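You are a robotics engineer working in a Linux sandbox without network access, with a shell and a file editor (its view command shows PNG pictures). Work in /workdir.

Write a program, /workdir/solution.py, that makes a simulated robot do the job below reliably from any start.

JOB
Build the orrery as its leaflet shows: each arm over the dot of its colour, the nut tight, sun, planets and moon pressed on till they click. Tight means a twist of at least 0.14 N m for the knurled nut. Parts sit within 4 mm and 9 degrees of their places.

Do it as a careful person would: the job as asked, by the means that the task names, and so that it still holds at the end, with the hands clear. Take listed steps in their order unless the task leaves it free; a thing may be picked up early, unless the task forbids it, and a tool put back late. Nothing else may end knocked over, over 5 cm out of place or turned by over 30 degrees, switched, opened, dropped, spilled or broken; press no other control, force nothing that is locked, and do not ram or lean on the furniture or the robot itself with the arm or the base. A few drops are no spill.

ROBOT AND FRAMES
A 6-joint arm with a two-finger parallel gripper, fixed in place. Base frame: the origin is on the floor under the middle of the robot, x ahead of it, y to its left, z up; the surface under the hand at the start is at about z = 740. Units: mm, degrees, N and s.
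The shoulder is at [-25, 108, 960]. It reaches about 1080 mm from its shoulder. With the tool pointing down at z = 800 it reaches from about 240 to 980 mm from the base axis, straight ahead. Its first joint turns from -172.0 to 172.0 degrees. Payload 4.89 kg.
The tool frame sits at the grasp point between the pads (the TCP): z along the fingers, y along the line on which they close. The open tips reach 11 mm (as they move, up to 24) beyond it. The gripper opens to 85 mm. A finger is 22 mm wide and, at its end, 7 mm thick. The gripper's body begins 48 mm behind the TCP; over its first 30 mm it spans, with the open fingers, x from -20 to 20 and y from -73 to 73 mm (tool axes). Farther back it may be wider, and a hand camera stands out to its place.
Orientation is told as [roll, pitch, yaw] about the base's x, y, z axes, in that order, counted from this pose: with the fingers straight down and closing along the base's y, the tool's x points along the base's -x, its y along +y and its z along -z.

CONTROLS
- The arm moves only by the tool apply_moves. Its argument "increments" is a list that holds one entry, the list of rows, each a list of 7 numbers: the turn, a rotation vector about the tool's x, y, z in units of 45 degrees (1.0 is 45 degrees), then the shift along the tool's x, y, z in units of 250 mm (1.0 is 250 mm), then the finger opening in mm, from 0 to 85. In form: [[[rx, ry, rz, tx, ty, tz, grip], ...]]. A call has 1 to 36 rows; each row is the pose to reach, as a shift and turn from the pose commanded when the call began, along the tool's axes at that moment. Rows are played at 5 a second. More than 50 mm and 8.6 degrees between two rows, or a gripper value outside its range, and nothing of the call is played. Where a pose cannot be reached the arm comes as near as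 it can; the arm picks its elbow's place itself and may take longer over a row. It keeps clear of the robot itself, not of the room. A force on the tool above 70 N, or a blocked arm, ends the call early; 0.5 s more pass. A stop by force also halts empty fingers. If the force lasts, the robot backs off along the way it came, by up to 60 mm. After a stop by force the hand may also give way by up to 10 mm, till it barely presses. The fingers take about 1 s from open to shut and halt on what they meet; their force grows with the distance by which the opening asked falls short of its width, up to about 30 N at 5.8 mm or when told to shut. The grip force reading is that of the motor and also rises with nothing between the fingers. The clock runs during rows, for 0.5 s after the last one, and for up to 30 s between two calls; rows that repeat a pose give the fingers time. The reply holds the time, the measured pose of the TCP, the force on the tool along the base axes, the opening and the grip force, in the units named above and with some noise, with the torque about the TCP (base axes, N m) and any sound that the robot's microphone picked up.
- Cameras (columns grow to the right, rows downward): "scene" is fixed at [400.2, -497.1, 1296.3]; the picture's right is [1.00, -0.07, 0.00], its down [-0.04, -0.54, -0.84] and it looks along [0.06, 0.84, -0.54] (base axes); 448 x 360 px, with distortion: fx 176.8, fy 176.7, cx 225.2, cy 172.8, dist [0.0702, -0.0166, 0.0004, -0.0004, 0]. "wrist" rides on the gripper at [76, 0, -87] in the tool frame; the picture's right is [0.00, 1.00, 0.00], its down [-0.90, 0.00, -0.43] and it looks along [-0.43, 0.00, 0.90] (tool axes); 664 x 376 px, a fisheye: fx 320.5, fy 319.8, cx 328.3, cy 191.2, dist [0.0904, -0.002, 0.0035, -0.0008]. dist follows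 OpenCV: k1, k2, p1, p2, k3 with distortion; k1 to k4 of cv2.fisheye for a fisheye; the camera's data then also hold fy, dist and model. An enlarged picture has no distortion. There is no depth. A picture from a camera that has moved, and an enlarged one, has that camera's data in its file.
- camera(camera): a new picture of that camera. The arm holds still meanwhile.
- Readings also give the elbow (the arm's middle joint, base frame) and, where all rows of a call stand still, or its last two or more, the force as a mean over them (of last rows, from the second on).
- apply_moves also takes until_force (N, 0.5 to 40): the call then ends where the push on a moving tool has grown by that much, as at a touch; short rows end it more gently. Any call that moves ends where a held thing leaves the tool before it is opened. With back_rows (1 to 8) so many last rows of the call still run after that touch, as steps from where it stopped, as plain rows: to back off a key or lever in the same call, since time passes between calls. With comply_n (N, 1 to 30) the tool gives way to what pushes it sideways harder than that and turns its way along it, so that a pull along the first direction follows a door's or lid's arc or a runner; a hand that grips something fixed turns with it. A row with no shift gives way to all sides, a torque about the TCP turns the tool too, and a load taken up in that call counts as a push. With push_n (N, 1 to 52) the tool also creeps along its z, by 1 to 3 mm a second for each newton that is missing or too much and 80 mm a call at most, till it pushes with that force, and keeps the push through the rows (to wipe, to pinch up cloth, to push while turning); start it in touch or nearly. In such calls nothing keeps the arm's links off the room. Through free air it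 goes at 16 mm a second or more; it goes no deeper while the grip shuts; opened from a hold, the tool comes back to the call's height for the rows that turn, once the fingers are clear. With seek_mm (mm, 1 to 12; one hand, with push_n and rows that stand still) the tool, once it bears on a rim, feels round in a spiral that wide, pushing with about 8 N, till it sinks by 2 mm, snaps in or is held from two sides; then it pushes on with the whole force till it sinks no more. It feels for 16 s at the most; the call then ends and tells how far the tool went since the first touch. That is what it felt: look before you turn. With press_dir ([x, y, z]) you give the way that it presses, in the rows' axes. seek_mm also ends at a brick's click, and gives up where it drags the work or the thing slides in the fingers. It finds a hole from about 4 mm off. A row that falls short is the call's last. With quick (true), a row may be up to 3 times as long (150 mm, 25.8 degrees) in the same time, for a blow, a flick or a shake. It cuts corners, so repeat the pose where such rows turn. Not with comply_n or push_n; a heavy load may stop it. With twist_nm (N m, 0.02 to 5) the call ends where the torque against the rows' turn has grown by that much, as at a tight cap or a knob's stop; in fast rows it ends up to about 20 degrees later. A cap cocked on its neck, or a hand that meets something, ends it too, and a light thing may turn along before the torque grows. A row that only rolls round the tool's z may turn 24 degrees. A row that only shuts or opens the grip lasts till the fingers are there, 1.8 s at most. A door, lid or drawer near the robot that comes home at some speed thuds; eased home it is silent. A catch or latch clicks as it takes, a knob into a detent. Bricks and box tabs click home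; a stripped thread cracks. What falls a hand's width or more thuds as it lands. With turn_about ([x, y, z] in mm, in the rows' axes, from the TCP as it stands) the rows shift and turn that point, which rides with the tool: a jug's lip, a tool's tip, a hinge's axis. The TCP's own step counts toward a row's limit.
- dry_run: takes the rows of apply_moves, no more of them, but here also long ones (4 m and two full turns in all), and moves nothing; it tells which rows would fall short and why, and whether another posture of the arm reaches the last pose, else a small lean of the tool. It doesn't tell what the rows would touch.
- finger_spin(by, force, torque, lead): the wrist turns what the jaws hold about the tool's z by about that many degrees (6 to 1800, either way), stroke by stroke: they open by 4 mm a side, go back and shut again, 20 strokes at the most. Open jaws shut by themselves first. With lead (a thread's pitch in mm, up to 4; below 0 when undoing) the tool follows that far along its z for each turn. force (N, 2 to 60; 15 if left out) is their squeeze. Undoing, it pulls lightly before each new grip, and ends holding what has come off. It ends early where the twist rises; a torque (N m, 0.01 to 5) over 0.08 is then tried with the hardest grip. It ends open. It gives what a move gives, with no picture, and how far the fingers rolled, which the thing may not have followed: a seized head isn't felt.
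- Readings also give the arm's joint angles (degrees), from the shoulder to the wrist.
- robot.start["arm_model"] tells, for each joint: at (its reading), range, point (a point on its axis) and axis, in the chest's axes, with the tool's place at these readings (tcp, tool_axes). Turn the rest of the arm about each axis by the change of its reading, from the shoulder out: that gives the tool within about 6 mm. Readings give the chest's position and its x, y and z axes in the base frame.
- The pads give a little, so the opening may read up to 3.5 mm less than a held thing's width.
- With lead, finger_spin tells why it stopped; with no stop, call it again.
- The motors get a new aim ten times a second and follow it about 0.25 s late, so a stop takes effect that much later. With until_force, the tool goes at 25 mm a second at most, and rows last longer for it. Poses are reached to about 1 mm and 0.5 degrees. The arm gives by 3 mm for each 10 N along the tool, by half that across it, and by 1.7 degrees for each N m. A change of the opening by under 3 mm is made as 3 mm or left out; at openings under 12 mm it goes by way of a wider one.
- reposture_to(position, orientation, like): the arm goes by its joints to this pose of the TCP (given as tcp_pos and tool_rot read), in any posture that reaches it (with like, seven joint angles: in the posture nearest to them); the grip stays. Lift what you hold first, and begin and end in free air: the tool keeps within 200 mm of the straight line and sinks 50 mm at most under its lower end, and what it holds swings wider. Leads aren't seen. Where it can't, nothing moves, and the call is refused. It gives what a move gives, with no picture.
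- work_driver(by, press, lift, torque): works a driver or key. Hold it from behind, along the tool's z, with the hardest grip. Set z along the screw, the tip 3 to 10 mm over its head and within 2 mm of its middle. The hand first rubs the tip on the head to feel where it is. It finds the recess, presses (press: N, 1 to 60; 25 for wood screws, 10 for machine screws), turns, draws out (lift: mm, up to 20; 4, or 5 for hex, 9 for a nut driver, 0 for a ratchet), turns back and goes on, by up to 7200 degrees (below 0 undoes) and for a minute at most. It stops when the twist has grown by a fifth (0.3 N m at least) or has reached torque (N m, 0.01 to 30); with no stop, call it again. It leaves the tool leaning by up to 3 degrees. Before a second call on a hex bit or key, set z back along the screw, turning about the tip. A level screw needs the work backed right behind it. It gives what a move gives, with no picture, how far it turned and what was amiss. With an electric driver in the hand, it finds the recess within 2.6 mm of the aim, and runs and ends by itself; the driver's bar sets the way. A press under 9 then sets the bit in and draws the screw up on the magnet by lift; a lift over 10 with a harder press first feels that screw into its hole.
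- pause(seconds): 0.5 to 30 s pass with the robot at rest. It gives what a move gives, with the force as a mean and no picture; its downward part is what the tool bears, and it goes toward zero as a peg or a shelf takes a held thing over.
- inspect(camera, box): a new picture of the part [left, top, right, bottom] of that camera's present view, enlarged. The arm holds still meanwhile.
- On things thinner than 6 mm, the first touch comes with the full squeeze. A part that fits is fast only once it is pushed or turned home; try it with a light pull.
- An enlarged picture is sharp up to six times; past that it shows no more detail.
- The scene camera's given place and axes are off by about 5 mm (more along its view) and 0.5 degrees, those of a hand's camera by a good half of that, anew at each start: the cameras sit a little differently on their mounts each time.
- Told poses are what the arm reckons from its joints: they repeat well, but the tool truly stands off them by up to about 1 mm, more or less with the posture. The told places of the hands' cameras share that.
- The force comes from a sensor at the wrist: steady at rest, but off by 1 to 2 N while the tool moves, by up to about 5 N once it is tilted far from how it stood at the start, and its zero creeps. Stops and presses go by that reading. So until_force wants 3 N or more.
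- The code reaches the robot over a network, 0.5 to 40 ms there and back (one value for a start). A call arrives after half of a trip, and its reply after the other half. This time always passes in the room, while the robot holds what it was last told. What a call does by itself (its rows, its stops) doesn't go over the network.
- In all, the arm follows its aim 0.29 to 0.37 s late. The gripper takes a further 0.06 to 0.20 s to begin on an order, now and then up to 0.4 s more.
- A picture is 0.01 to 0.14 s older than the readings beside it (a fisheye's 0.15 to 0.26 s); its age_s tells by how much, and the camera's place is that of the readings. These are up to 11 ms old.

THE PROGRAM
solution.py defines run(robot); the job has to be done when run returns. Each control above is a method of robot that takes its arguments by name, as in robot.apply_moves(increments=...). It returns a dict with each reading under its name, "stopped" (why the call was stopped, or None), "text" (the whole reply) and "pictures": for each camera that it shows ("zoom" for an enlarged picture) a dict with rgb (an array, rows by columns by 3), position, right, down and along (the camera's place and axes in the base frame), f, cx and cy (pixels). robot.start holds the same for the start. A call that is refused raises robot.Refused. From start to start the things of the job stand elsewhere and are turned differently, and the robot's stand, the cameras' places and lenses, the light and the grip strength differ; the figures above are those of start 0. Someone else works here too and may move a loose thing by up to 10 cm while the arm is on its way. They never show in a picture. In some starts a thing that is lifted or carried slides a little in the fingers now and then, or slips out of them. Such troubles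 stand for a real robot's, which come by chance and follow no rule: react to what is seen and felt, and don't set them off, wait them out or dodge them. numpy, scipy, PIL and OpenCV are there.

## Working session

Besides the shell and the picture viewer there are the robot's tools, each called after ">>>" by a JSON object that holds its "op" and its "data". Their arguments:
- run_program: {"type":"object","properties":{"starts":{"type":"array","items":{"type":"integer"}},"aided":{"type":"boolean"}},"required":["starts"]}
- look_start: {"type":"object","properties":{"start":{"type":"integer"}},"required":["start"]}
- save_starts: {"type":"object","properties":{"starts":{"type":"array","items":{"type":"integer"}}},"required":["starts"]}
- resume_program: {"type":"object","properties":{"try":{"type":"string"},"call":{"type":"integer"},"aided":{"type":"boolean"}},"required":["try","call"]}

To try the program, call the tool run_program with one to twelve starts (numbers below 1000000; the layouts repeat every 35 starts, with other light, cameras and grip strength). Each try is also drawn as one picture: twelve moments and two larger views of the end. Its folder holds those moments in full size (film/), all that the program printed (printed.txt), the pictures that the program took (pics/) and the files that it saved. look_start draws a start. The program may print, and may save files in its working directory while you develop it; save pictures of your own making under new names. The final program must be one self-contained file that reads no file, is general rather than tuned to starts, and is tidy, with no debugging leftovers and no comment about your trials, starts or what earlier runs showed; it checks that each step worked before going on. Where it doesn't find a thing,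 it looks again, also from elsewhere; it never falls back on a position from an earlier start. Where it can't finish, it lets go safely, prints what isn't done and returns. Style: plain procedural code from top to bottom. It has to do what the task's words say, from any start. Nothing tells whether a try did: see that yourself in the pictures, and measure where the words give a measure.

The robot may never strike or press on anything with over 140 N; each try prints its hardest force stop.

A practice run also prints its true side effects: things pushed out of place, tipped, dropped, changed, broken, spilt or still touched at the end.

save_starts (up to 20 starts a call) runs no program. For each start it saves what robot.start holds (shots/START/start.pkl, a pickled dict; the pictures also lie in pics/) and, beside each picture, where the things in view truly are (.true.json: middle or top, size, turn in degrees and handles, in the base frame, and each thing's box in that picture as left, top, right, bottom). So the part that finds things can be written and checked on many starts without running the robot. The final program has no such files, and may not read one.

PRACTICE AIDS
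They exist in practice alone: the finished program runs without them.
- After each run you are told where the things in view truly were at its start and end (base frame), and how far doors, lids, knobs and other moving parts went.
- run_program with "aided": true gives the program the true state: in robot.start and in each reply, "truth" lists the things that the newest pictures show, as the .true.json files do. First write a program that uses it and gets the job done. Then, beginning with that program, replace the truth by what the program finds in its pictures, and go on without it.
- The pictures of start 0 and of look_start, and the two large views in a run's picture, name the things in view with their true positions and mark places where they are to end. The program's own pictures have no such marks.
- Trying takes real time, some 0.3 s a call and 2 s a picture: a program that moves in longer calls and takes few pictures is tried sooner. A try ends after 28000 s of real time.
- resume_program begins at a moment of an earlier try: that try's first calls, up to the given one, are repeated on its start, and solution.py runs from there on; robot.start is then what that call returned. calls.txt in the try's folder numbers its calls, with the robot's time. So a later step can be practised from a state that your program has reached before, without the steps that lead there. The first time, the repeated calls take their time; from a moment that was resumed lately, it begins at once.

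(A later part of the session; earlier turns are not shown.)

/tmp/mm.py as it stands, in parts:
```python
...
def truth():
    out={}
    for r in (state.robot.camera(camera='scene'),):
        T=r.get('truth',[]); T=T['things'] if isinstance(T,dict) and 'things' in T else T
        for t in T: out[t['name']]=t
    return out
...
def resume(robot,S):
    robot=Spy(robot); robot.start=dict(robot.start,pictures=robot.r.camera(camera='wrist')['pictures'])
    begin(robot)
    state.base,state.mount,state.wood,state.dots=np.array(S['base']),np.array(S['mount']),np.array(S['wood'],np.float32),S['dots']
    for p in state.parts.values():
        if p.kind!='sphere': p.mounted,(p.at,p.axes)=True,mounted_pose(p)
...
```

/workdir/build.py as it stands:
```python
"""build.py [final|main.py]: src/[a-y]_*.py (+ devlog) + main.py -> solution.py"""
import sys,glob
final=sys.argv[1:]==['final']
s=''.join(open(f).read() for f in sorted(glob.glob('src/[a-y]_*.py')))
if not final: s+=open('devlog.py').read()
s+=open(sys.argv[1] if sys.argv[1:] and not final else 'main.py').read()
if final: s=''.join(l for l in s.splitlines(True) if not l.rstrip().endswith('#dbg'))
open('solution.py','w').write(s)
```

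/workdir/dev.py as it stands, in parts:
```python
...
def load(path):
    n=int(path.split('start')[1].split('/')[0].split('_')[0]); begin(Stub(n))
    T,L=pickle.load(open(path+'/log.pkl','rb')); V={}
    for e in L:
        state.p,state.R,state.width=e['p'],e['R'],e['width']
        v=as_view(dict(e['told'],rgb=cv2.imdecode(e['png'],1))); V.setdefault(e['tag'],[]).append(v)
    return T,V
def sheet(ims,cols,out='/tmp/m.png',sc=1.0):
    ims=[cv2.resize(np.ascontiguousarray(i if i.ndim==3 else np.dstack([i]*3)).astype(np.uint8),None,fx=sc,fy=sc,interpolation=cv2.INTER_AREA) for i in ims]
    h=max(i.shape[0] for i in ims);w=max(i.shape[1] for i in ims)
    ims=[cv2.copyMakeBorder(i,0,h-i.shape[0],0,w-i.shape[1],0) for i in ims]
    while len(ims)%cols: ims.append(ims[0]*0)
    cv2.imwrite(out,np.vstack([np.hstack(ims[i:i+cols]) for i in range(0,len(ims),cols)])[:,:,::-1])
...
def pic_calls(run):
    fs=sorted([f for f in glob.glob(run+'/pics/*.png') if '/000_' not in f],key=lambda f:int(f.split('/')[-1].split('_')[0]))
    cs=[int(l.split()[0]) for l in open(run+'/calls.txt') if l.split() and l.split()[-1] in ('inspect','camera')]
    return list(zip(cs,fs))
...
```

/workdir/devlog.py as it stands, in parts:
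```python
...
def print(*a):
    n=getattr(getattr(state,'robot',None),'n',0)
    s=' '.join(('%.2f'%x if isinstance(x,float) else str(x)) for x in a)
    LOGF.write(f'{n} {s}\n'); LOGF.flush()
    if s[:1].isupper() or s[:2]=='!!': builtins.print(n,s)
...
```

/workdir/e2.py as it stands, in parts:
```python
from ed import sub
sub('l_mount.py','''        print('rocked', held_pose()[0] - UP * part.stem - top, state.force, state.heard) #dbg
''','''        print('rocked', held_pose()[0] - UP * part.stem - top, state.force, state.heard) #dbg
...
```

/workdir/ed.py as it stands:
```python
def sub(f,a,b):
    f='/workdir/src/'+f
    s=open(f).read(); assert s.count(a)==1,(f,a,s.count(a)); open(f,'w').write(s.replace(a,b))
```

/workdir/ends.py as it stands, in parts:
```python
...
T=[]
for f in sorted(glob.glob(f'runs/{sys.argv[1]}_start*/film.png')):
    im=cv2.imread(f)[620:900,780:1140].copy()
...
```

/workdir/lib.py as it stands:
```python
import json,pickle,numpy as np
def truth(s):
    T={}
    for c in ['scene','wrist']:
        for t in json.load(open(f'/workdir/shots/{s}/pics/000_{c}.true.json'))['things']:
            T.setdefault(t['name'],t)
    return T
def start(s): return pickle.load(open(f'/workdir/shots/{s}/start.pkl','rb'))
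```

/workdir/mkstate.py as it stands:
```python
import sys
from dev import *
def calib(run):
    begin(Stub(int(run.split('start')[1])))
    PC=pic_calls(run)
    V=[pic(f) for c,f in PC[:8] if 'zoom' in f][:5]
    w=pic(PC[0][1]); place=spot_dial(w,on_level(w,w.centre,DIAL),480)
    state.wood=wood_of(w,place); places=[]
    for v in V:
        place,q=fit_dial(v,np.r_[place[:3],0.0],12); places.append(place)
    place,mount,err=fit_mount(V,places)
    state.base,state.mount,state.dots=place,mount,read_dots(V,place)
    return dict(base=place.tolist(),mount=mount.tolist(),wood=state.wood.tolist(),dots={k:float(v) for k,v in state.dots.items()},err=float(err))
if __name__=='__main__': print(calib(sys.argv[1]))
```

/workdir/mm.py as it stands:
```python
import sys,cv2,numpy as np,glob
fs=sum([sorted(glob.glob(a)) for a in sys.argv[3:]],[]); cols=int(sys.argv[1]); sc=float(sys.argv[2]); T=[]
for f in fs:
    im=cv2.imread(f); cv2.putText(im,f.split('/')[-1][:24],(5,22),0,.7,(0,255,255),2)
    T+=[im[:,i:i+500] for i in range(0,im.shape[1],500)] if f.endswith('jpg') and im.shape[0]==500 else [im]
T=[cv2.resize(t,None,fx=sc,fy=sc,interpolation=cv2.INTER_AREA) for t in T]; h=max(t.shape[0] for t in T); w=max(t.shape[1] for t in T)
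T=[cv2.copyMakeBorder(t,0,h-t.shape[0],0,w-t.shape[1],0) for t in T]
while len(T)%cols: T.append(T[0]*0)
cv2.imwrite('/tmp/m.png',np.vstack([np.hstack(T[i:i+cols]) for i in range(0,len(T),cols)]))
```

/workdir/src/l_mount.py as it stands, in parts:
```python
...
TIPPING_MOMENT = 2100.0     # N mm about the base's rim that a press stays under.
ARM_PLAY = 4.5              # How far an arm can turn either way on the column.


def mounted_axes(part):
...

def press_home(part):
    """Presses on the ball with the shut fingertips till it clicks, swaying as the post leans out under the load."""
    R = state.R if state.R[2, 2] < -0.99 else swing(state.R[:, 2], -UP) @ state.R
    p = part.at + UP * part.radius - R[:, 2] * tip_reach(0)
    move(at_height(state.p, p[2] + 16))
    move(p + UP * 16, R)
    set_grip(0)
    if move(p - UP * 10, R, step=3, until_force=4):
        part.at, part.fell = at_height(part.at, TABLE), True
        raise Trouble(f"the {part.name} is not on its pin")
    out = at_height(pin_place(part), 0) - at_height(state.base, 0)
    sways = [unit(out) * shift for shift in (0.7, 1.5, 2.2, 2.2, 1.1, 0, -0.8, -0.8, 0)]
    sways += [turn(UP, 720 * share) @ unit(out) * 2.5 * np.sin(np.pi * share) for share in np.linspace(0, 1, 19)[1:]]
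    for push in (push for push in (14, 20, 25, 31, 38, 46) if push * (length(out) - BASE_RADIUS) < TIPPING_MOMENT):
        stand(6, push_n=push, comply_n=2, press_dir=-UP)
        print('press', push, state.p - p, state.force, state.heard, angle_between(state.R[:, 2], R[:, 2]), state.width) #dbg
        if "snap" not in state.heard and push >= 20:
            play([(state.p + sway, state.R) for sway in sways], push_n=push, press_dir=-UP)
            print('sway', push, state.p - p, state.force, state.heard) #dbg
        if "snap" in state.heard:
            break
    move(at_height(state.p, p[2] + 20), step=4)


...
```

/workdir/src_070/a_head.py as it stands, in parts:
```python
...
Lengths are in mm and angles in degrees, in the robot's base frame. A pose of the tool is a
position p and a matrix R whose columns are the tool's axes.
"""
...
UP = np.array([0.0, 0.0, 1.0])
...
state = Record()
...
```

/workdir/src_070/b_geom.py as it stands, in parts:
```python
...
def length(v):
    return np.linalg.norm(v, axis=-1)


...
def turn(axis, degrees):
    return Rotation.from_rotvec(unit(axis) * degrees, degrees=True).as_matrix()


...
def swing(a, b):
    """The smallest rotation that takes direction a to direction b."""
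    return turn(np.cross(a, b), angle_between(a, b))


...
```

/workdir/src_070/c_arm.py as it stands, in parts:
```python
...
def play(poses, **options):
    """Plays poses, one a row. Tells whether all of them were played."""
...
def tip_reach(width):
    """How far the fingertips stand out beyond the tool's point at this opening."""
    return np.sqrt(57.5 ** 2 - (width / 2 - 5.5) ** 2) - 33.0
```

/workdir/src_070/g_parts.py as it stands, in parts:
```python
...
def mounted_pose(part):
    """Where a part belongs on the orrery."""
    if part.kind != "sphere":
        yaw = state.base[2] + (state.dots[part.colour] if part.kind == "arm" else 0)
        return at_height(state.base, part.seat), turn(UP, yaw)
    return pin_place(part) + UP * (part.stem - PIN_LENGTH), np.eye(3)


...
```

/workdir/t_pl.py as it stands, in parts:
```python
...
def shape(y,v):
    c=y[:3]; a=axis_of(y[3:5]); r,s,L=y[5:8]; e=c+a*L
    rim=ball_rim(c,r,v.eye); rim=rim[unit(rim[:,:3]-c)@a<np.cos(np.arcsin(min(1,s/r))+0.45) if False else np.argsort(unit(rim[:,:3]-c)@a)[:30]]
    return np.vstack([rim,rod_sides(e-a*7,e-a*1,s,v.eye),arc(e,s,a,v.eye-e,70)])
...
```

View /tmp/m.png

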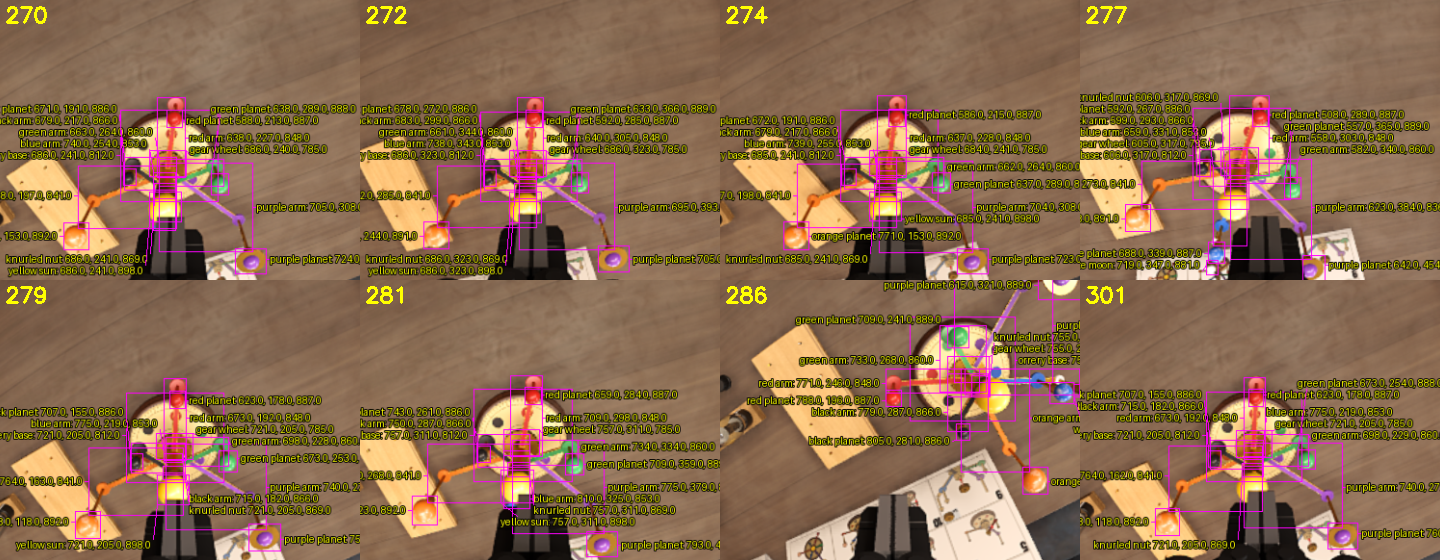

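```bash
cd /workdir && cat > moons.py <<'E'
import sys
from mkstate import *
ims=[]
for run in sorted(glob.glob(f'runs/{sys.argv[1]}_start*')):
    try: calib(run)
    except Exception as e: print(run,e); continue
    m=mounted_pose(state.parts['moon'])[0]; d=json.load(open(run+'/pics/000_scene.json'))
    v=(m-d['position'])@np.array([d['right'],d['down'],d['along']]).T
    im=cv2.imread(sorted(glob.glob(run+'/film/*.png'))[-1])[:,:,::-1]; s=im.shape[1]/448
    u=((v[:2]/v[2]*d['f']+[d['cx'],d['cy']])*s).astype(int); h=int(26*s)
    c=cv2.resize(im[u[1]-h//2:u[1]+h,u[0]-h*3//2:u[0]+h//2+6],(360,240),interpolation=cv2.INTER_CUBIC)
    cv2.putText(c,run[-3:],(4,22),0,0.8,(0,0,255),2); ims.append(c)
sheet(ims,4)
E
python3 moons.py 070; python3 mkstate.py runs/070_start274; awk '$1>590 && $1<800 {printf "%s:%s%s ", $1,int($2),substr($4,1,1)}' runs/070_start274/calls.txt
```

```text
runs/070_start286 'NoneType' object is not subscriptable
{'base': [685.8779941469935, 239.97007705420376, 14.985753273356764], 'mount': [3.5940535925566977, -2.1629890844463424, 2.3298884062952525, -0.1068939455747218, -0.23576738730006436, -0.2236818858454417], 'wood': [0.24420151114463806, -0.24502526223659515, 4.71103048324585], 'dots': {'blue': 0.0, 'purple': 60.0, 'green': 120.0, 'red': 180.0, 'black': 240.0, 'orange': 300.0}, 'err': 0.10370853315650444}
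591:1598a 592:1598i 593:1601a 594:1602a 595:1602i 596:1604a 597:1606a 598:1612a 599:1614a 600:1616a 601:1618a 602:1623a 603:1625a 604:1627a 605:1629a 606:1635a 607:1637a 608:1638a 609:1639a 610:1641a 611:1642a 612:1644a 613:1646a 614:1648a 615:1651a 616:1654a 617:1656a 618:1656i 619:1659a 620:1660a 621:1660i 622:1670a 623:1677a 624:1679a 625:1680a 626:1688a 627:1688i 628:1692a 629:1692i 630:1695a 631:1695i 632:1697a 633:1699a 634:1704a 635:1706a 636:1708a 637:1709a 638:1710a 639:1712a 640:1714a 641:1716a 642:1718a 643:1724a 644:1727a 645:1731a 646:1733a 647:1733i 648:1736a 649:1738a 650:1738i 651:1743a 652:1749a 653:1751a 654:1753a 655:1756a 656:1756i 657:1760a 658:1760i 659:1763a 660:1763i 661:1765a 662:1767a 663:1772a 664:1774a 665:1776a 666:1777a 667:1778a 668:1780a 669:1783a 670:1785a 671:1787a 672:1793a 673:1794a 674:1801a 675:1802a 676:1809a 677:1810a 678:1817a 679:1818a 680:1825a 681:1828a 682:1829a 683:1830a 684:1833a 685:1833i 686:1836a 687:1836i 688:1842a 689:1845a 690:1847a 691:1848a 692:1851a 693:1851i 694:1854a 695:1855i 696:1857a 697:1859a 698:1859i 699:1861a 700:1862a 701:1868a 702:1870a 703:1872a 704:1874a 705:1879a 706:1882a 707:1884a 708:1885a 709:1886a 710:1888a 711:1890a 712:1892a 713:1894a 714:1900a 715:1902a 716:1908a 717:1910a 718:1916a 719:1918a 720:1924a 721:1926a 722:1932a 723:1935a 724:1936a 725:1938a 726:1940a 727:1940i 728:1944a 729:1944i 730:1950a 731:1952a 732:1954a 733:1956a 734:1958a 735:1958i 736:1962a 737:1962i 738:1966a 739:1966i 740:1968a 741:1970a 742:1975a 743:1977a 744:1979a 745:1980a 746:1982a 747:1983a 748:1986a 749:1987a 750:1989a 751:1995a 752:1997a 753:2003a 754:2005a 755:2011a 756:2013a 757:2019a 758:2021a 759:2027a 760:2030a 761:2032a 762:2033a 763:2035a 764:2036i 765:2039a 766:2039i 767:2045a 768:2048a 769:2049a 770:2051a 771:2054a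 772:2054i 773:2057a 774:2057i 775:2060a 776:2061a 777:2061i 778:2063a 779:2065a 780:2071a 781:2073a 782:2075a 783:2077a 784:2082a 785:2084a 786:2086a 787:2088a 788:2093a 789:2096a 790:2097a 791:2099a 792:2105a 793:2107a 794:2108a 795:2110a 796:2111a 797:2113a 798:2115a 799:2117a 
```

View /tmp/m.png

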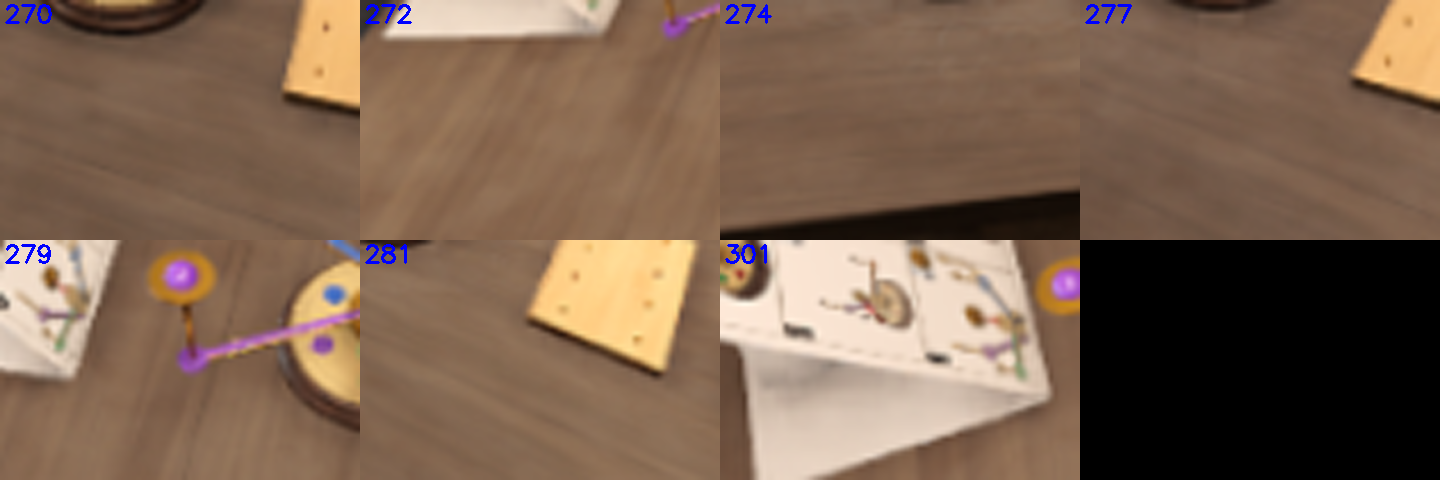

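```bash
cd /workdir && cat > moons.py <<'E'
import sys
from dev import *
ims=[]
for run in sorted(glob.glob(f'runs/{sys.argv[1]}_start*')):
    im=cv2.imread(sorted(glob.glob(run+'/film/*.png'))[-1])[:,:,::-1]; h,w=im.shape[:2]
    c=cv2.resize(im[h//8:h*7//8,w//5:w*4//5],(360,int(360*0.75*h/(0.6*w))),interpolation=cv2.INTER_AREA)
    cv2.putText(c,run[-3:],(4,22),0,0.8,(255,255,0),2); ims.append(c)
sheet(ims,4)
E
python3 moons.py 070; python3 - <<'E'
import sys; sys.path.insert(0,'/workdir')
from dev import *
pc=dict(pic_calls('runs/070_start274'))
sheet([cv2.resize(cv2.imread(pc[c])[:,:,::-1],(280,280),interpolation=cv2.INTER_AREA) for c in (656,660,685,687,698,727,729,739,764,766)],5,out='/tmp/m2.png')
E
```

```text
(no output)
```

View /tmp/m.png

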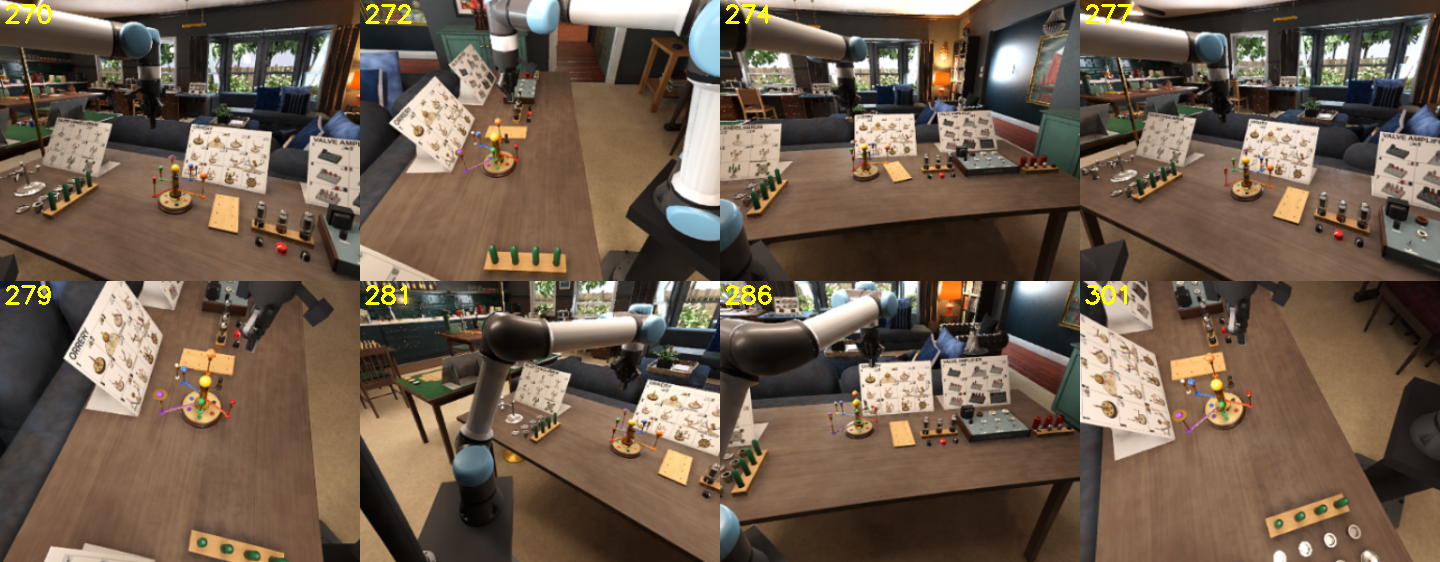

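View /tmp/m2.png

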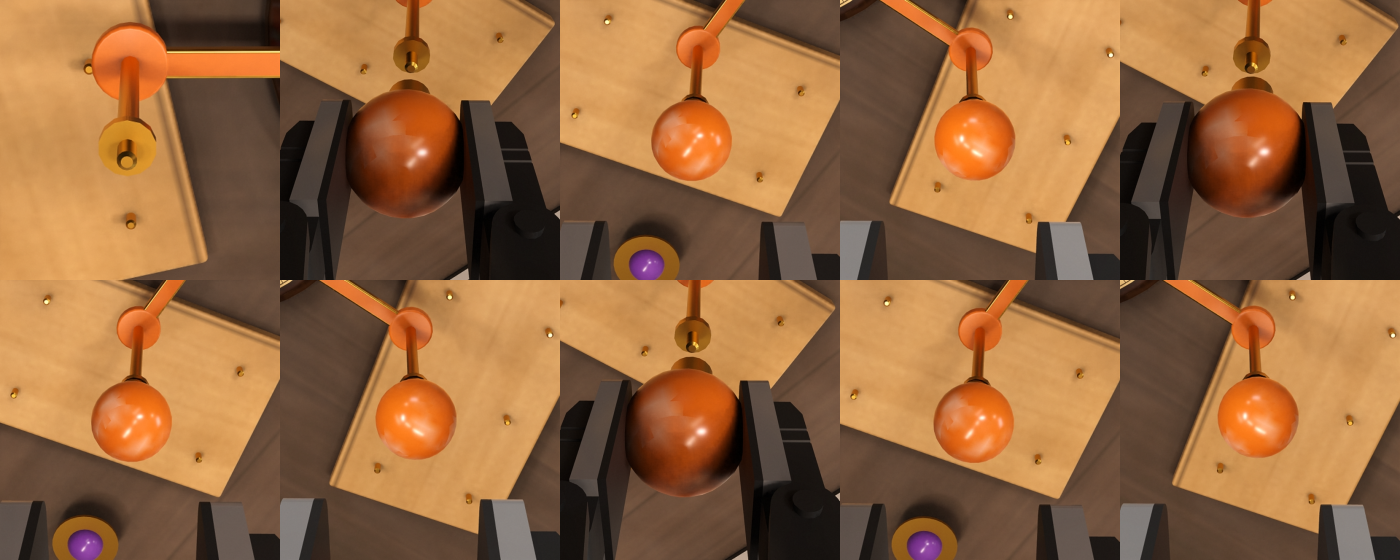

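```bash
cd /workdir && echo "S274=$(python3 mkstate.py runs/070_start274)" >> m_common.py && cat >> m_common.py <<'E'
def tell2(tag,name='orange planet',arm='orange arm'):
    T=truth()
    print('T',tag,[(T[n]['centre'],T[n]['tilt'],T[n]['yaw']) for n in (name,arm,'orrery base') if n in T])
def at_pin(robot,S,name):
    resume(robot,S); part=state.parts[name]
    part.at=state.p-UP*(tip_reach(part.width)-min(0.8*part.radius,8)); part.axes=np.eye(3); state.heard=''
    return part
E
cat > m_press.py <<'E'
_stand=stand
def stand(rows,**o):
    r=_stand(rows,**o)
    if o.get('push_n'): tell2('push %d'%o['push_n'])
    return r
def run(robot):
    part=at_pin(robot,S274,'orange planet'); print('at',part.at); tell2('start')
    press_home(part); tell2('end')
E
cat m_common.py m_press.py > /tmp/mm.py; python3 build.py /tmp/mm.py
```

```text
(no output)
```

>>> {"op": "resume_program", "data": {"try": "070_start274", "call": 665, "aided": true}}

```text
start 274: the program ran to its end; ended at 1828 s after 25 calls; force stops 0; side effects: orr jupiter is still touched; picture: runs/071_start274/film.png
truly, at the start (base frame, mm): orrery base middle [686.0, 241.0, 812.0], turned -45.0 degrees; gear wheel middle [614.0, 115.0, 745.0], turned -128.0 degrees; purple arm middle [505.0, 355.0, 786.0], turned 142.0 degrees; orange arm middle [520.0, 497.0, 780.0], turned -136.0 degrees; red arm middle [333.0, 381.0, 774.0], turned 34.0 degrees; blue arm middle [424.0, 179.0, 768.0], turned -84.0 degrees; green arm middle [675.0, 489.0, 762.0], turned -122.0 degrees; black arm middle [751.0, 367.0, 756.0], turned 50.0 degrees; purple planet middle [890.0, 171.0, 767.0], turned 171.0 degrees; orange planet middle [800.0, -30.0, 753.0], turned -49.0 degrees;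 red planet middle [802.0, 188.0, 759.0], turned 161.0 degrees; blue planet middle [731.0, 1.0, 749.0], turned 174.0 degrees; white moon middle [592.0, 62.0, 746.0], turned -88.0 degrees; green planet middle [798.0, 282.0, 748.0], turned -117.0 degrees; black planet middle [881.0, 255.0, 746.0], turned 120.0 degrees; knurled nut middle [549.0, 192.0, 746.0], turned -74.0 degrees
truly, at the end (base frame, mm): orrery base middle [686.0, 241.0, 812.0], turned -45.0 degrees; gear wheel middle [686.0, 241.0, 785.0], turned 13.0 degrees; purple arm middle [707.0, 307.0, 837.0], turned 73.0 degrees; orange arm middle [729.0, 197.0, 839.0], turned -46.0 degrees; red arm middle [638.0, 229.0, 849.0], turned -167.0 degrees; blue arm middle [740.0, 253.0, 853.0], turned 14.0 degrees; green arm middle [663.0, 264.0, 861.0], turned 134.0 degrees; black arm middle [679.0, 217.0, 866.0], turned -107.0 degrees; purple planet middle [914.0, 95.0, 755.0], turned 171.0 degrees; orange planet middle [774.0, 150.0, 887.0], turned 137.0 degrees; red planet middle [588.0, 215.0, 889.0], turned -74.0 degrees; blue planet middle [769.0, 260.0, 888.0], turned -168.0 degrees; white moon middle [800.0, 267.0, 883.0], turned 120.0 degrees; green planet middle [639.0, 289.0, 890.0], turned -137.0 degrees; black planet middle [671.0, 191.0, 886.0], turned 119.0 degrees; knurled nut middle [686.0, 241.0, 869.0], turned 165.0 degrees
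1 T start [([774.0, 153.0, 891.0], 2, 137.0), ([729.0, 198.0, 840.0], 2, -45.0), ([686.0, 241.0, 812.0], 0, -45.0)]
7 T push 14 [([776.0, 151.0, 885.0], 2, 137.0), ([730.0, 197.0, 838.0], 4, -45.0), ([686.0, 241.0, 812.0], 0, -45.0)]
9 T push 20 [([776.0, 151.0, 883.0], 2, 137.0), ([730.0, 196.0, 837.0], 5, -45.0), ([686.0, 241.0, 812.0], 0, -45.0)]
12 T push 25 [([777.0, 150.0, 881.0], 2, 137.0), ([730.0, 196.0, 836.0], 6, -45.0), ([686.0, 241.0, 812.0], 0, -45.0)]
15 T push 31 [([777.0, 149.0, 879.0], 2, 137.0), ([731.0, 196.0, 835.0], 7, -45.0), ([686.0, 241.0, 813.0], 0, -45.0)]
18 T push 38 [([778.0, 149.0, 878.0], 1, 137.0), ([731.0, 195.0, 834.0], 8, -45.0), ([686.0, 241.0, 813.0], 0, -45.0)]
21 T push 46 [([779.0, 147.0, 875.0], 1, 137.0), ([732.0, 194.0, 834.0], 9, -45.0), ([686.0, 240.0, 813.0], 1, -45.0)]
24 T end [([774.0, 150.0, 887.0], 3, 137.0), ([729.0, 197.0, 839.0], 3, -46.0), ([686.0, 241.0, 812.0], 0, -45.0)]
```

```bash
cd /workdir && cp final_070.py solution.py; grep -v " T " runs/071_start274/log.txt | cut -c1-200
```

```text
0 at [771.3 153.9 894.8]
7 press 14 [ 0.6  0.3 -6. ] [0.2 0.6 8.9]  0.32 0.00
9 press 20 [ 0.8 -0.6 -8.2] [ 0.8  0.1 17.2]  0.51 0.00
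10 sway 20 [ 0.8 -0.9 -9.1] [ 1.1 -0.5 19.8] 
12 press 25 [  1.4  -0.8 -10.3] [ 0.9 -1.  23.3]  0.81 0.00
13 sway 25 [  1.5  -1.1 -10.8] [ 0.5 -0.3 24.8] 
15 press 31 [  2.   -1.3 -12.2] [ 0.7 -1.2 29.1]  1.12 0.00
16 sway 31 [  2.4  -1.4 -12.6] [ 0.2 -1.  31.4] 
18 press 38 [  2.4  -2.6 -13.6] [ 0.7 -1.5 36.1]  1.21 0.00
19 sway 38 [  2.9  -2.3 -14.5] [ 0.2 -1.6 38. ] 
21 press 46 [  3.2  -4.3 -15.8] [ 1.2 -2.1 43.4]  1.83 0.00
22 sway 46 [  3.2  -4.  -16.2] [ 1.5 -2.2 45.9] 
23 heard snap
```

```bash
cd /workdir && grep -n "def press_home" -A24 src/l_mount.py | tail -14 && PYTHONPATH=. python3 - <<'E'
from ed import sub
sub('l_mount.py','''def press_home(part):
    """Presses on the ball with the shut fingertips till it clicks, swaying as the post leans out under the load."""
''','''def lean_with_post(part, out, push):
    """Pushes on a sphere while tipping it about its sleeve's mouth as far as its post leans under that push."""
    post = turn(np.cross(UP, out), ARM_SAG + push * length(out) / ARM_STIFFNESS) @ UP
    mouth = state.p + state.R[:, 2] * (tip_reach(0) + part.radius + part.stem)
    leans = [swing(-state.R[:, 2], axis) for axis in np.linspace(-state.R[:, 2], post, 5)[1:]]
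    play([(mouth + lean @ (state.p - mouth), lean @ state.R) for lean in leans], push_n=push)


def press_home(part):
    """Presses on the ball with the shut fingertips, ever harder and swaying a little, till it clicks."""
''')
sub('l_mount.py','''        stand(6, push_n=push, comply_n=2, press_dir=-UP)
        print('press',''','''        lean_with_post(part, out, push)
        print('lean', push, state.p - p, state.force, state.heard) #dbg
        stand(6, push_n=push, comply_n=2)
        print('press',''')
sub('l_mount.py','''for sway in sways], push_n=push, press_dir=-UP)''','''for sway in sways], push_n=push)''')
sub('l_mount.py','''either way on the column.
''','''either way on the column.
ARM_SAG, ARM_STIFFNESS = 1.5, 790.0     # A pressed arm tips this far, and one degree more for so many N mm.
''')
E
cat m_common.py m_press.py > /tmp/mm.py; python3 build.py /tmp/mm.py
```

```text
283-    sways = [unit(out) * shift for shift in (0.7, 1.5, 2.2, 2.2, 1.1, 0, -0.8, -0.8, 0)]
284-    sways += [turn(UP, 720 * share) @ unit(out) * 2.5 * np.sin(np.pi * share) for share in np.linspace(0, 1, 19)[1:]]
285-    for push in (push for push in (14, 20, 25, 31, 38, 46) if push * (length(out) - BASE_RADIUS) < TIPPING_MOMENT):
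286-        stand(6, push_n=push, comply_n=2, press_dir=-UP)
287-        print('press', push, state.p - p, state.force, state.heard, angle_between(state.R[:, 2], R[:, 2]), state.width) #dbg
288-        if "snap" not in state.heard and push >= 20:
289-            play([(state.p + sway, state.R) for sway in sways], push_n=push, press_dir=-UP)
290-            print('sway', push, state.p - p, state.force, state.heard) #dbg
291-        if "snap" in state.heard:
292-            break
293-    move(at_height(state.p, p[2] + 20), step=4)
294-
295-
296-def mount_sphere(part):
```

>>> {"op": "resume_program", "data": {"try": "070_start274", "call": 665, "aided": true}}

```text
start 274: the program ran to its end; ended at 1793 s after 14 calls; force stops 0; side effects: none; picture: runs/072_start274/film.png
truly, at the start (base frame, mm): orrery base middle [686.0, 241.0, 812.0], turned -45.0 degrees; gear wheel middle [614.0, 115.0, 745.0], turned -128.0 degrees; purple arm middle [505.0, 355.0, 786.0], turned 142.0 degrees; orange arm middle [520.0, 497.0, 780.0], turned -136.0 degrees; red arm middle [333.0, 381.0, 774.0], turned 34.0 degrees; blue arm middle [424.0, 179.0, 768.0], turned -84.0 degrees; green arm middle [675.0, 489.0, 762.0], turned -122.0 degrees; black arm middle [751.0, 367.0, 756.0], turned 50.0 degrees; purple planet middle [890.0, 171.0, 767.0], turned 171.0 degrees; orange planet middle [800.0, -30.0, 753.0], turned -49.0 degrees; red planet middle [802.0, 188.0, 759.0], turned 161.0 degrees; blue planet middle [731.0, 1.0, 749.0], turned 174.0 degrees; white moon middle [592.0, 62.0, 746.0], turned -88.0 degrees; green planet middle [798.0, 282.0, 748.0], turned -117.0 degrees; black planet middle [881.0, 255.0, 746.0], turned 120.0 degrees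; knurled nut middle [549.0, 192.0, 746.0], turned -74.0 degrees
truly, at the end (base frame, mm): orrery base middle [686.0, 241.0, 812.0], turned -45.0 degrees; gear wheel middle [686.0, 241.0, 785.0], turned 13.0 degrees; purple arm middle [704.0, 308.0, 836.0], turned 75.0 degrees; orange arm middle [729.0, 198.0, 840.0], turned -45.0 degrees; red arm middle [639.0, 228.0, 849.0], turned -165.0 degrees; blue arm middle [740.0, 253.0, 853.0], turned 14.0 degrees; green arm middle [663.0, 264.0, 861.0], turned 134.0 degrees; black arm middle [679.0, 217.0, 866.0], turned -107.0 degrees; purple planet middle [914.0, 95.0, 755.0], turned 171.0 degrees; orange planet middle [775.0, 153.0, 889.0], turned 137.0 degrees; red planet middle [589.0, 214.0, 889.0], turned -73.0 degrees; blue planet middle [769.0, 260.0, 887.0], turned -168.0 degrees; white moon middle [800.0, 267.0, 882.0], turned 120.0 degrees; green planet middle [639.0, 289.0, 889.0], turned -137.0 degrees; black planet middle [671.0, 191.0, 885.0], turned 118.0 degrees; knurled nut middle [686.0, 241.0, 869.0], turned 165.0 degrees
1 T start [([774.0, 153.0, 891.0], 2, 137.0), ([729.0, 198.0, 840.0], 2, -45.0), ([686.0, 241.0, 812.0], 0, -45.0)]
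8 T push 14 [([777.0, 150.0, 885.0], 3, 137.0), ([730.0, 197.0, 838.0], 5, -45.0), ([686.0, 241.0, 812.0], 0, -45.0)]
11 T push 20 [([778.0, 150.0, 882.0], 5, 137.0), ([730.0, 196.0, 837.0], 5, -45.0), ([686.0, 241.0, 812.0], 0, -45.0)]
13 T end [([775.0, 153.0, 889.0], 2, 137.0), ([729.0, 198.0, 840.0], 2, -45.0), ([686.0, 241.0, 812.0], 0, -45.0)]
```

```bash
cd /workdir && cp final_070.py solution.py; grep -v " T " runs/072_start274/log.txt | cut -c1-200
```

```text
0 at [771.3 153.9 894.8]
6 lean 14 [ 3.6 -3.4 -5.2] [-0.1  1.3 10.1] 
8 press 14 [ 4.1 -3.8 -6.2] [ 0.   0.9 12.6]  4.04 0.00
9 heard snap
9 lean 20 [ 5.  -5.2 -8.6] [ 1.3 -0.7 18.4] snap
11 press 20 [ 5.7 -4.8 -9.2] [ 1.2 -1.4 19.5] snap 5.09 0.00
```

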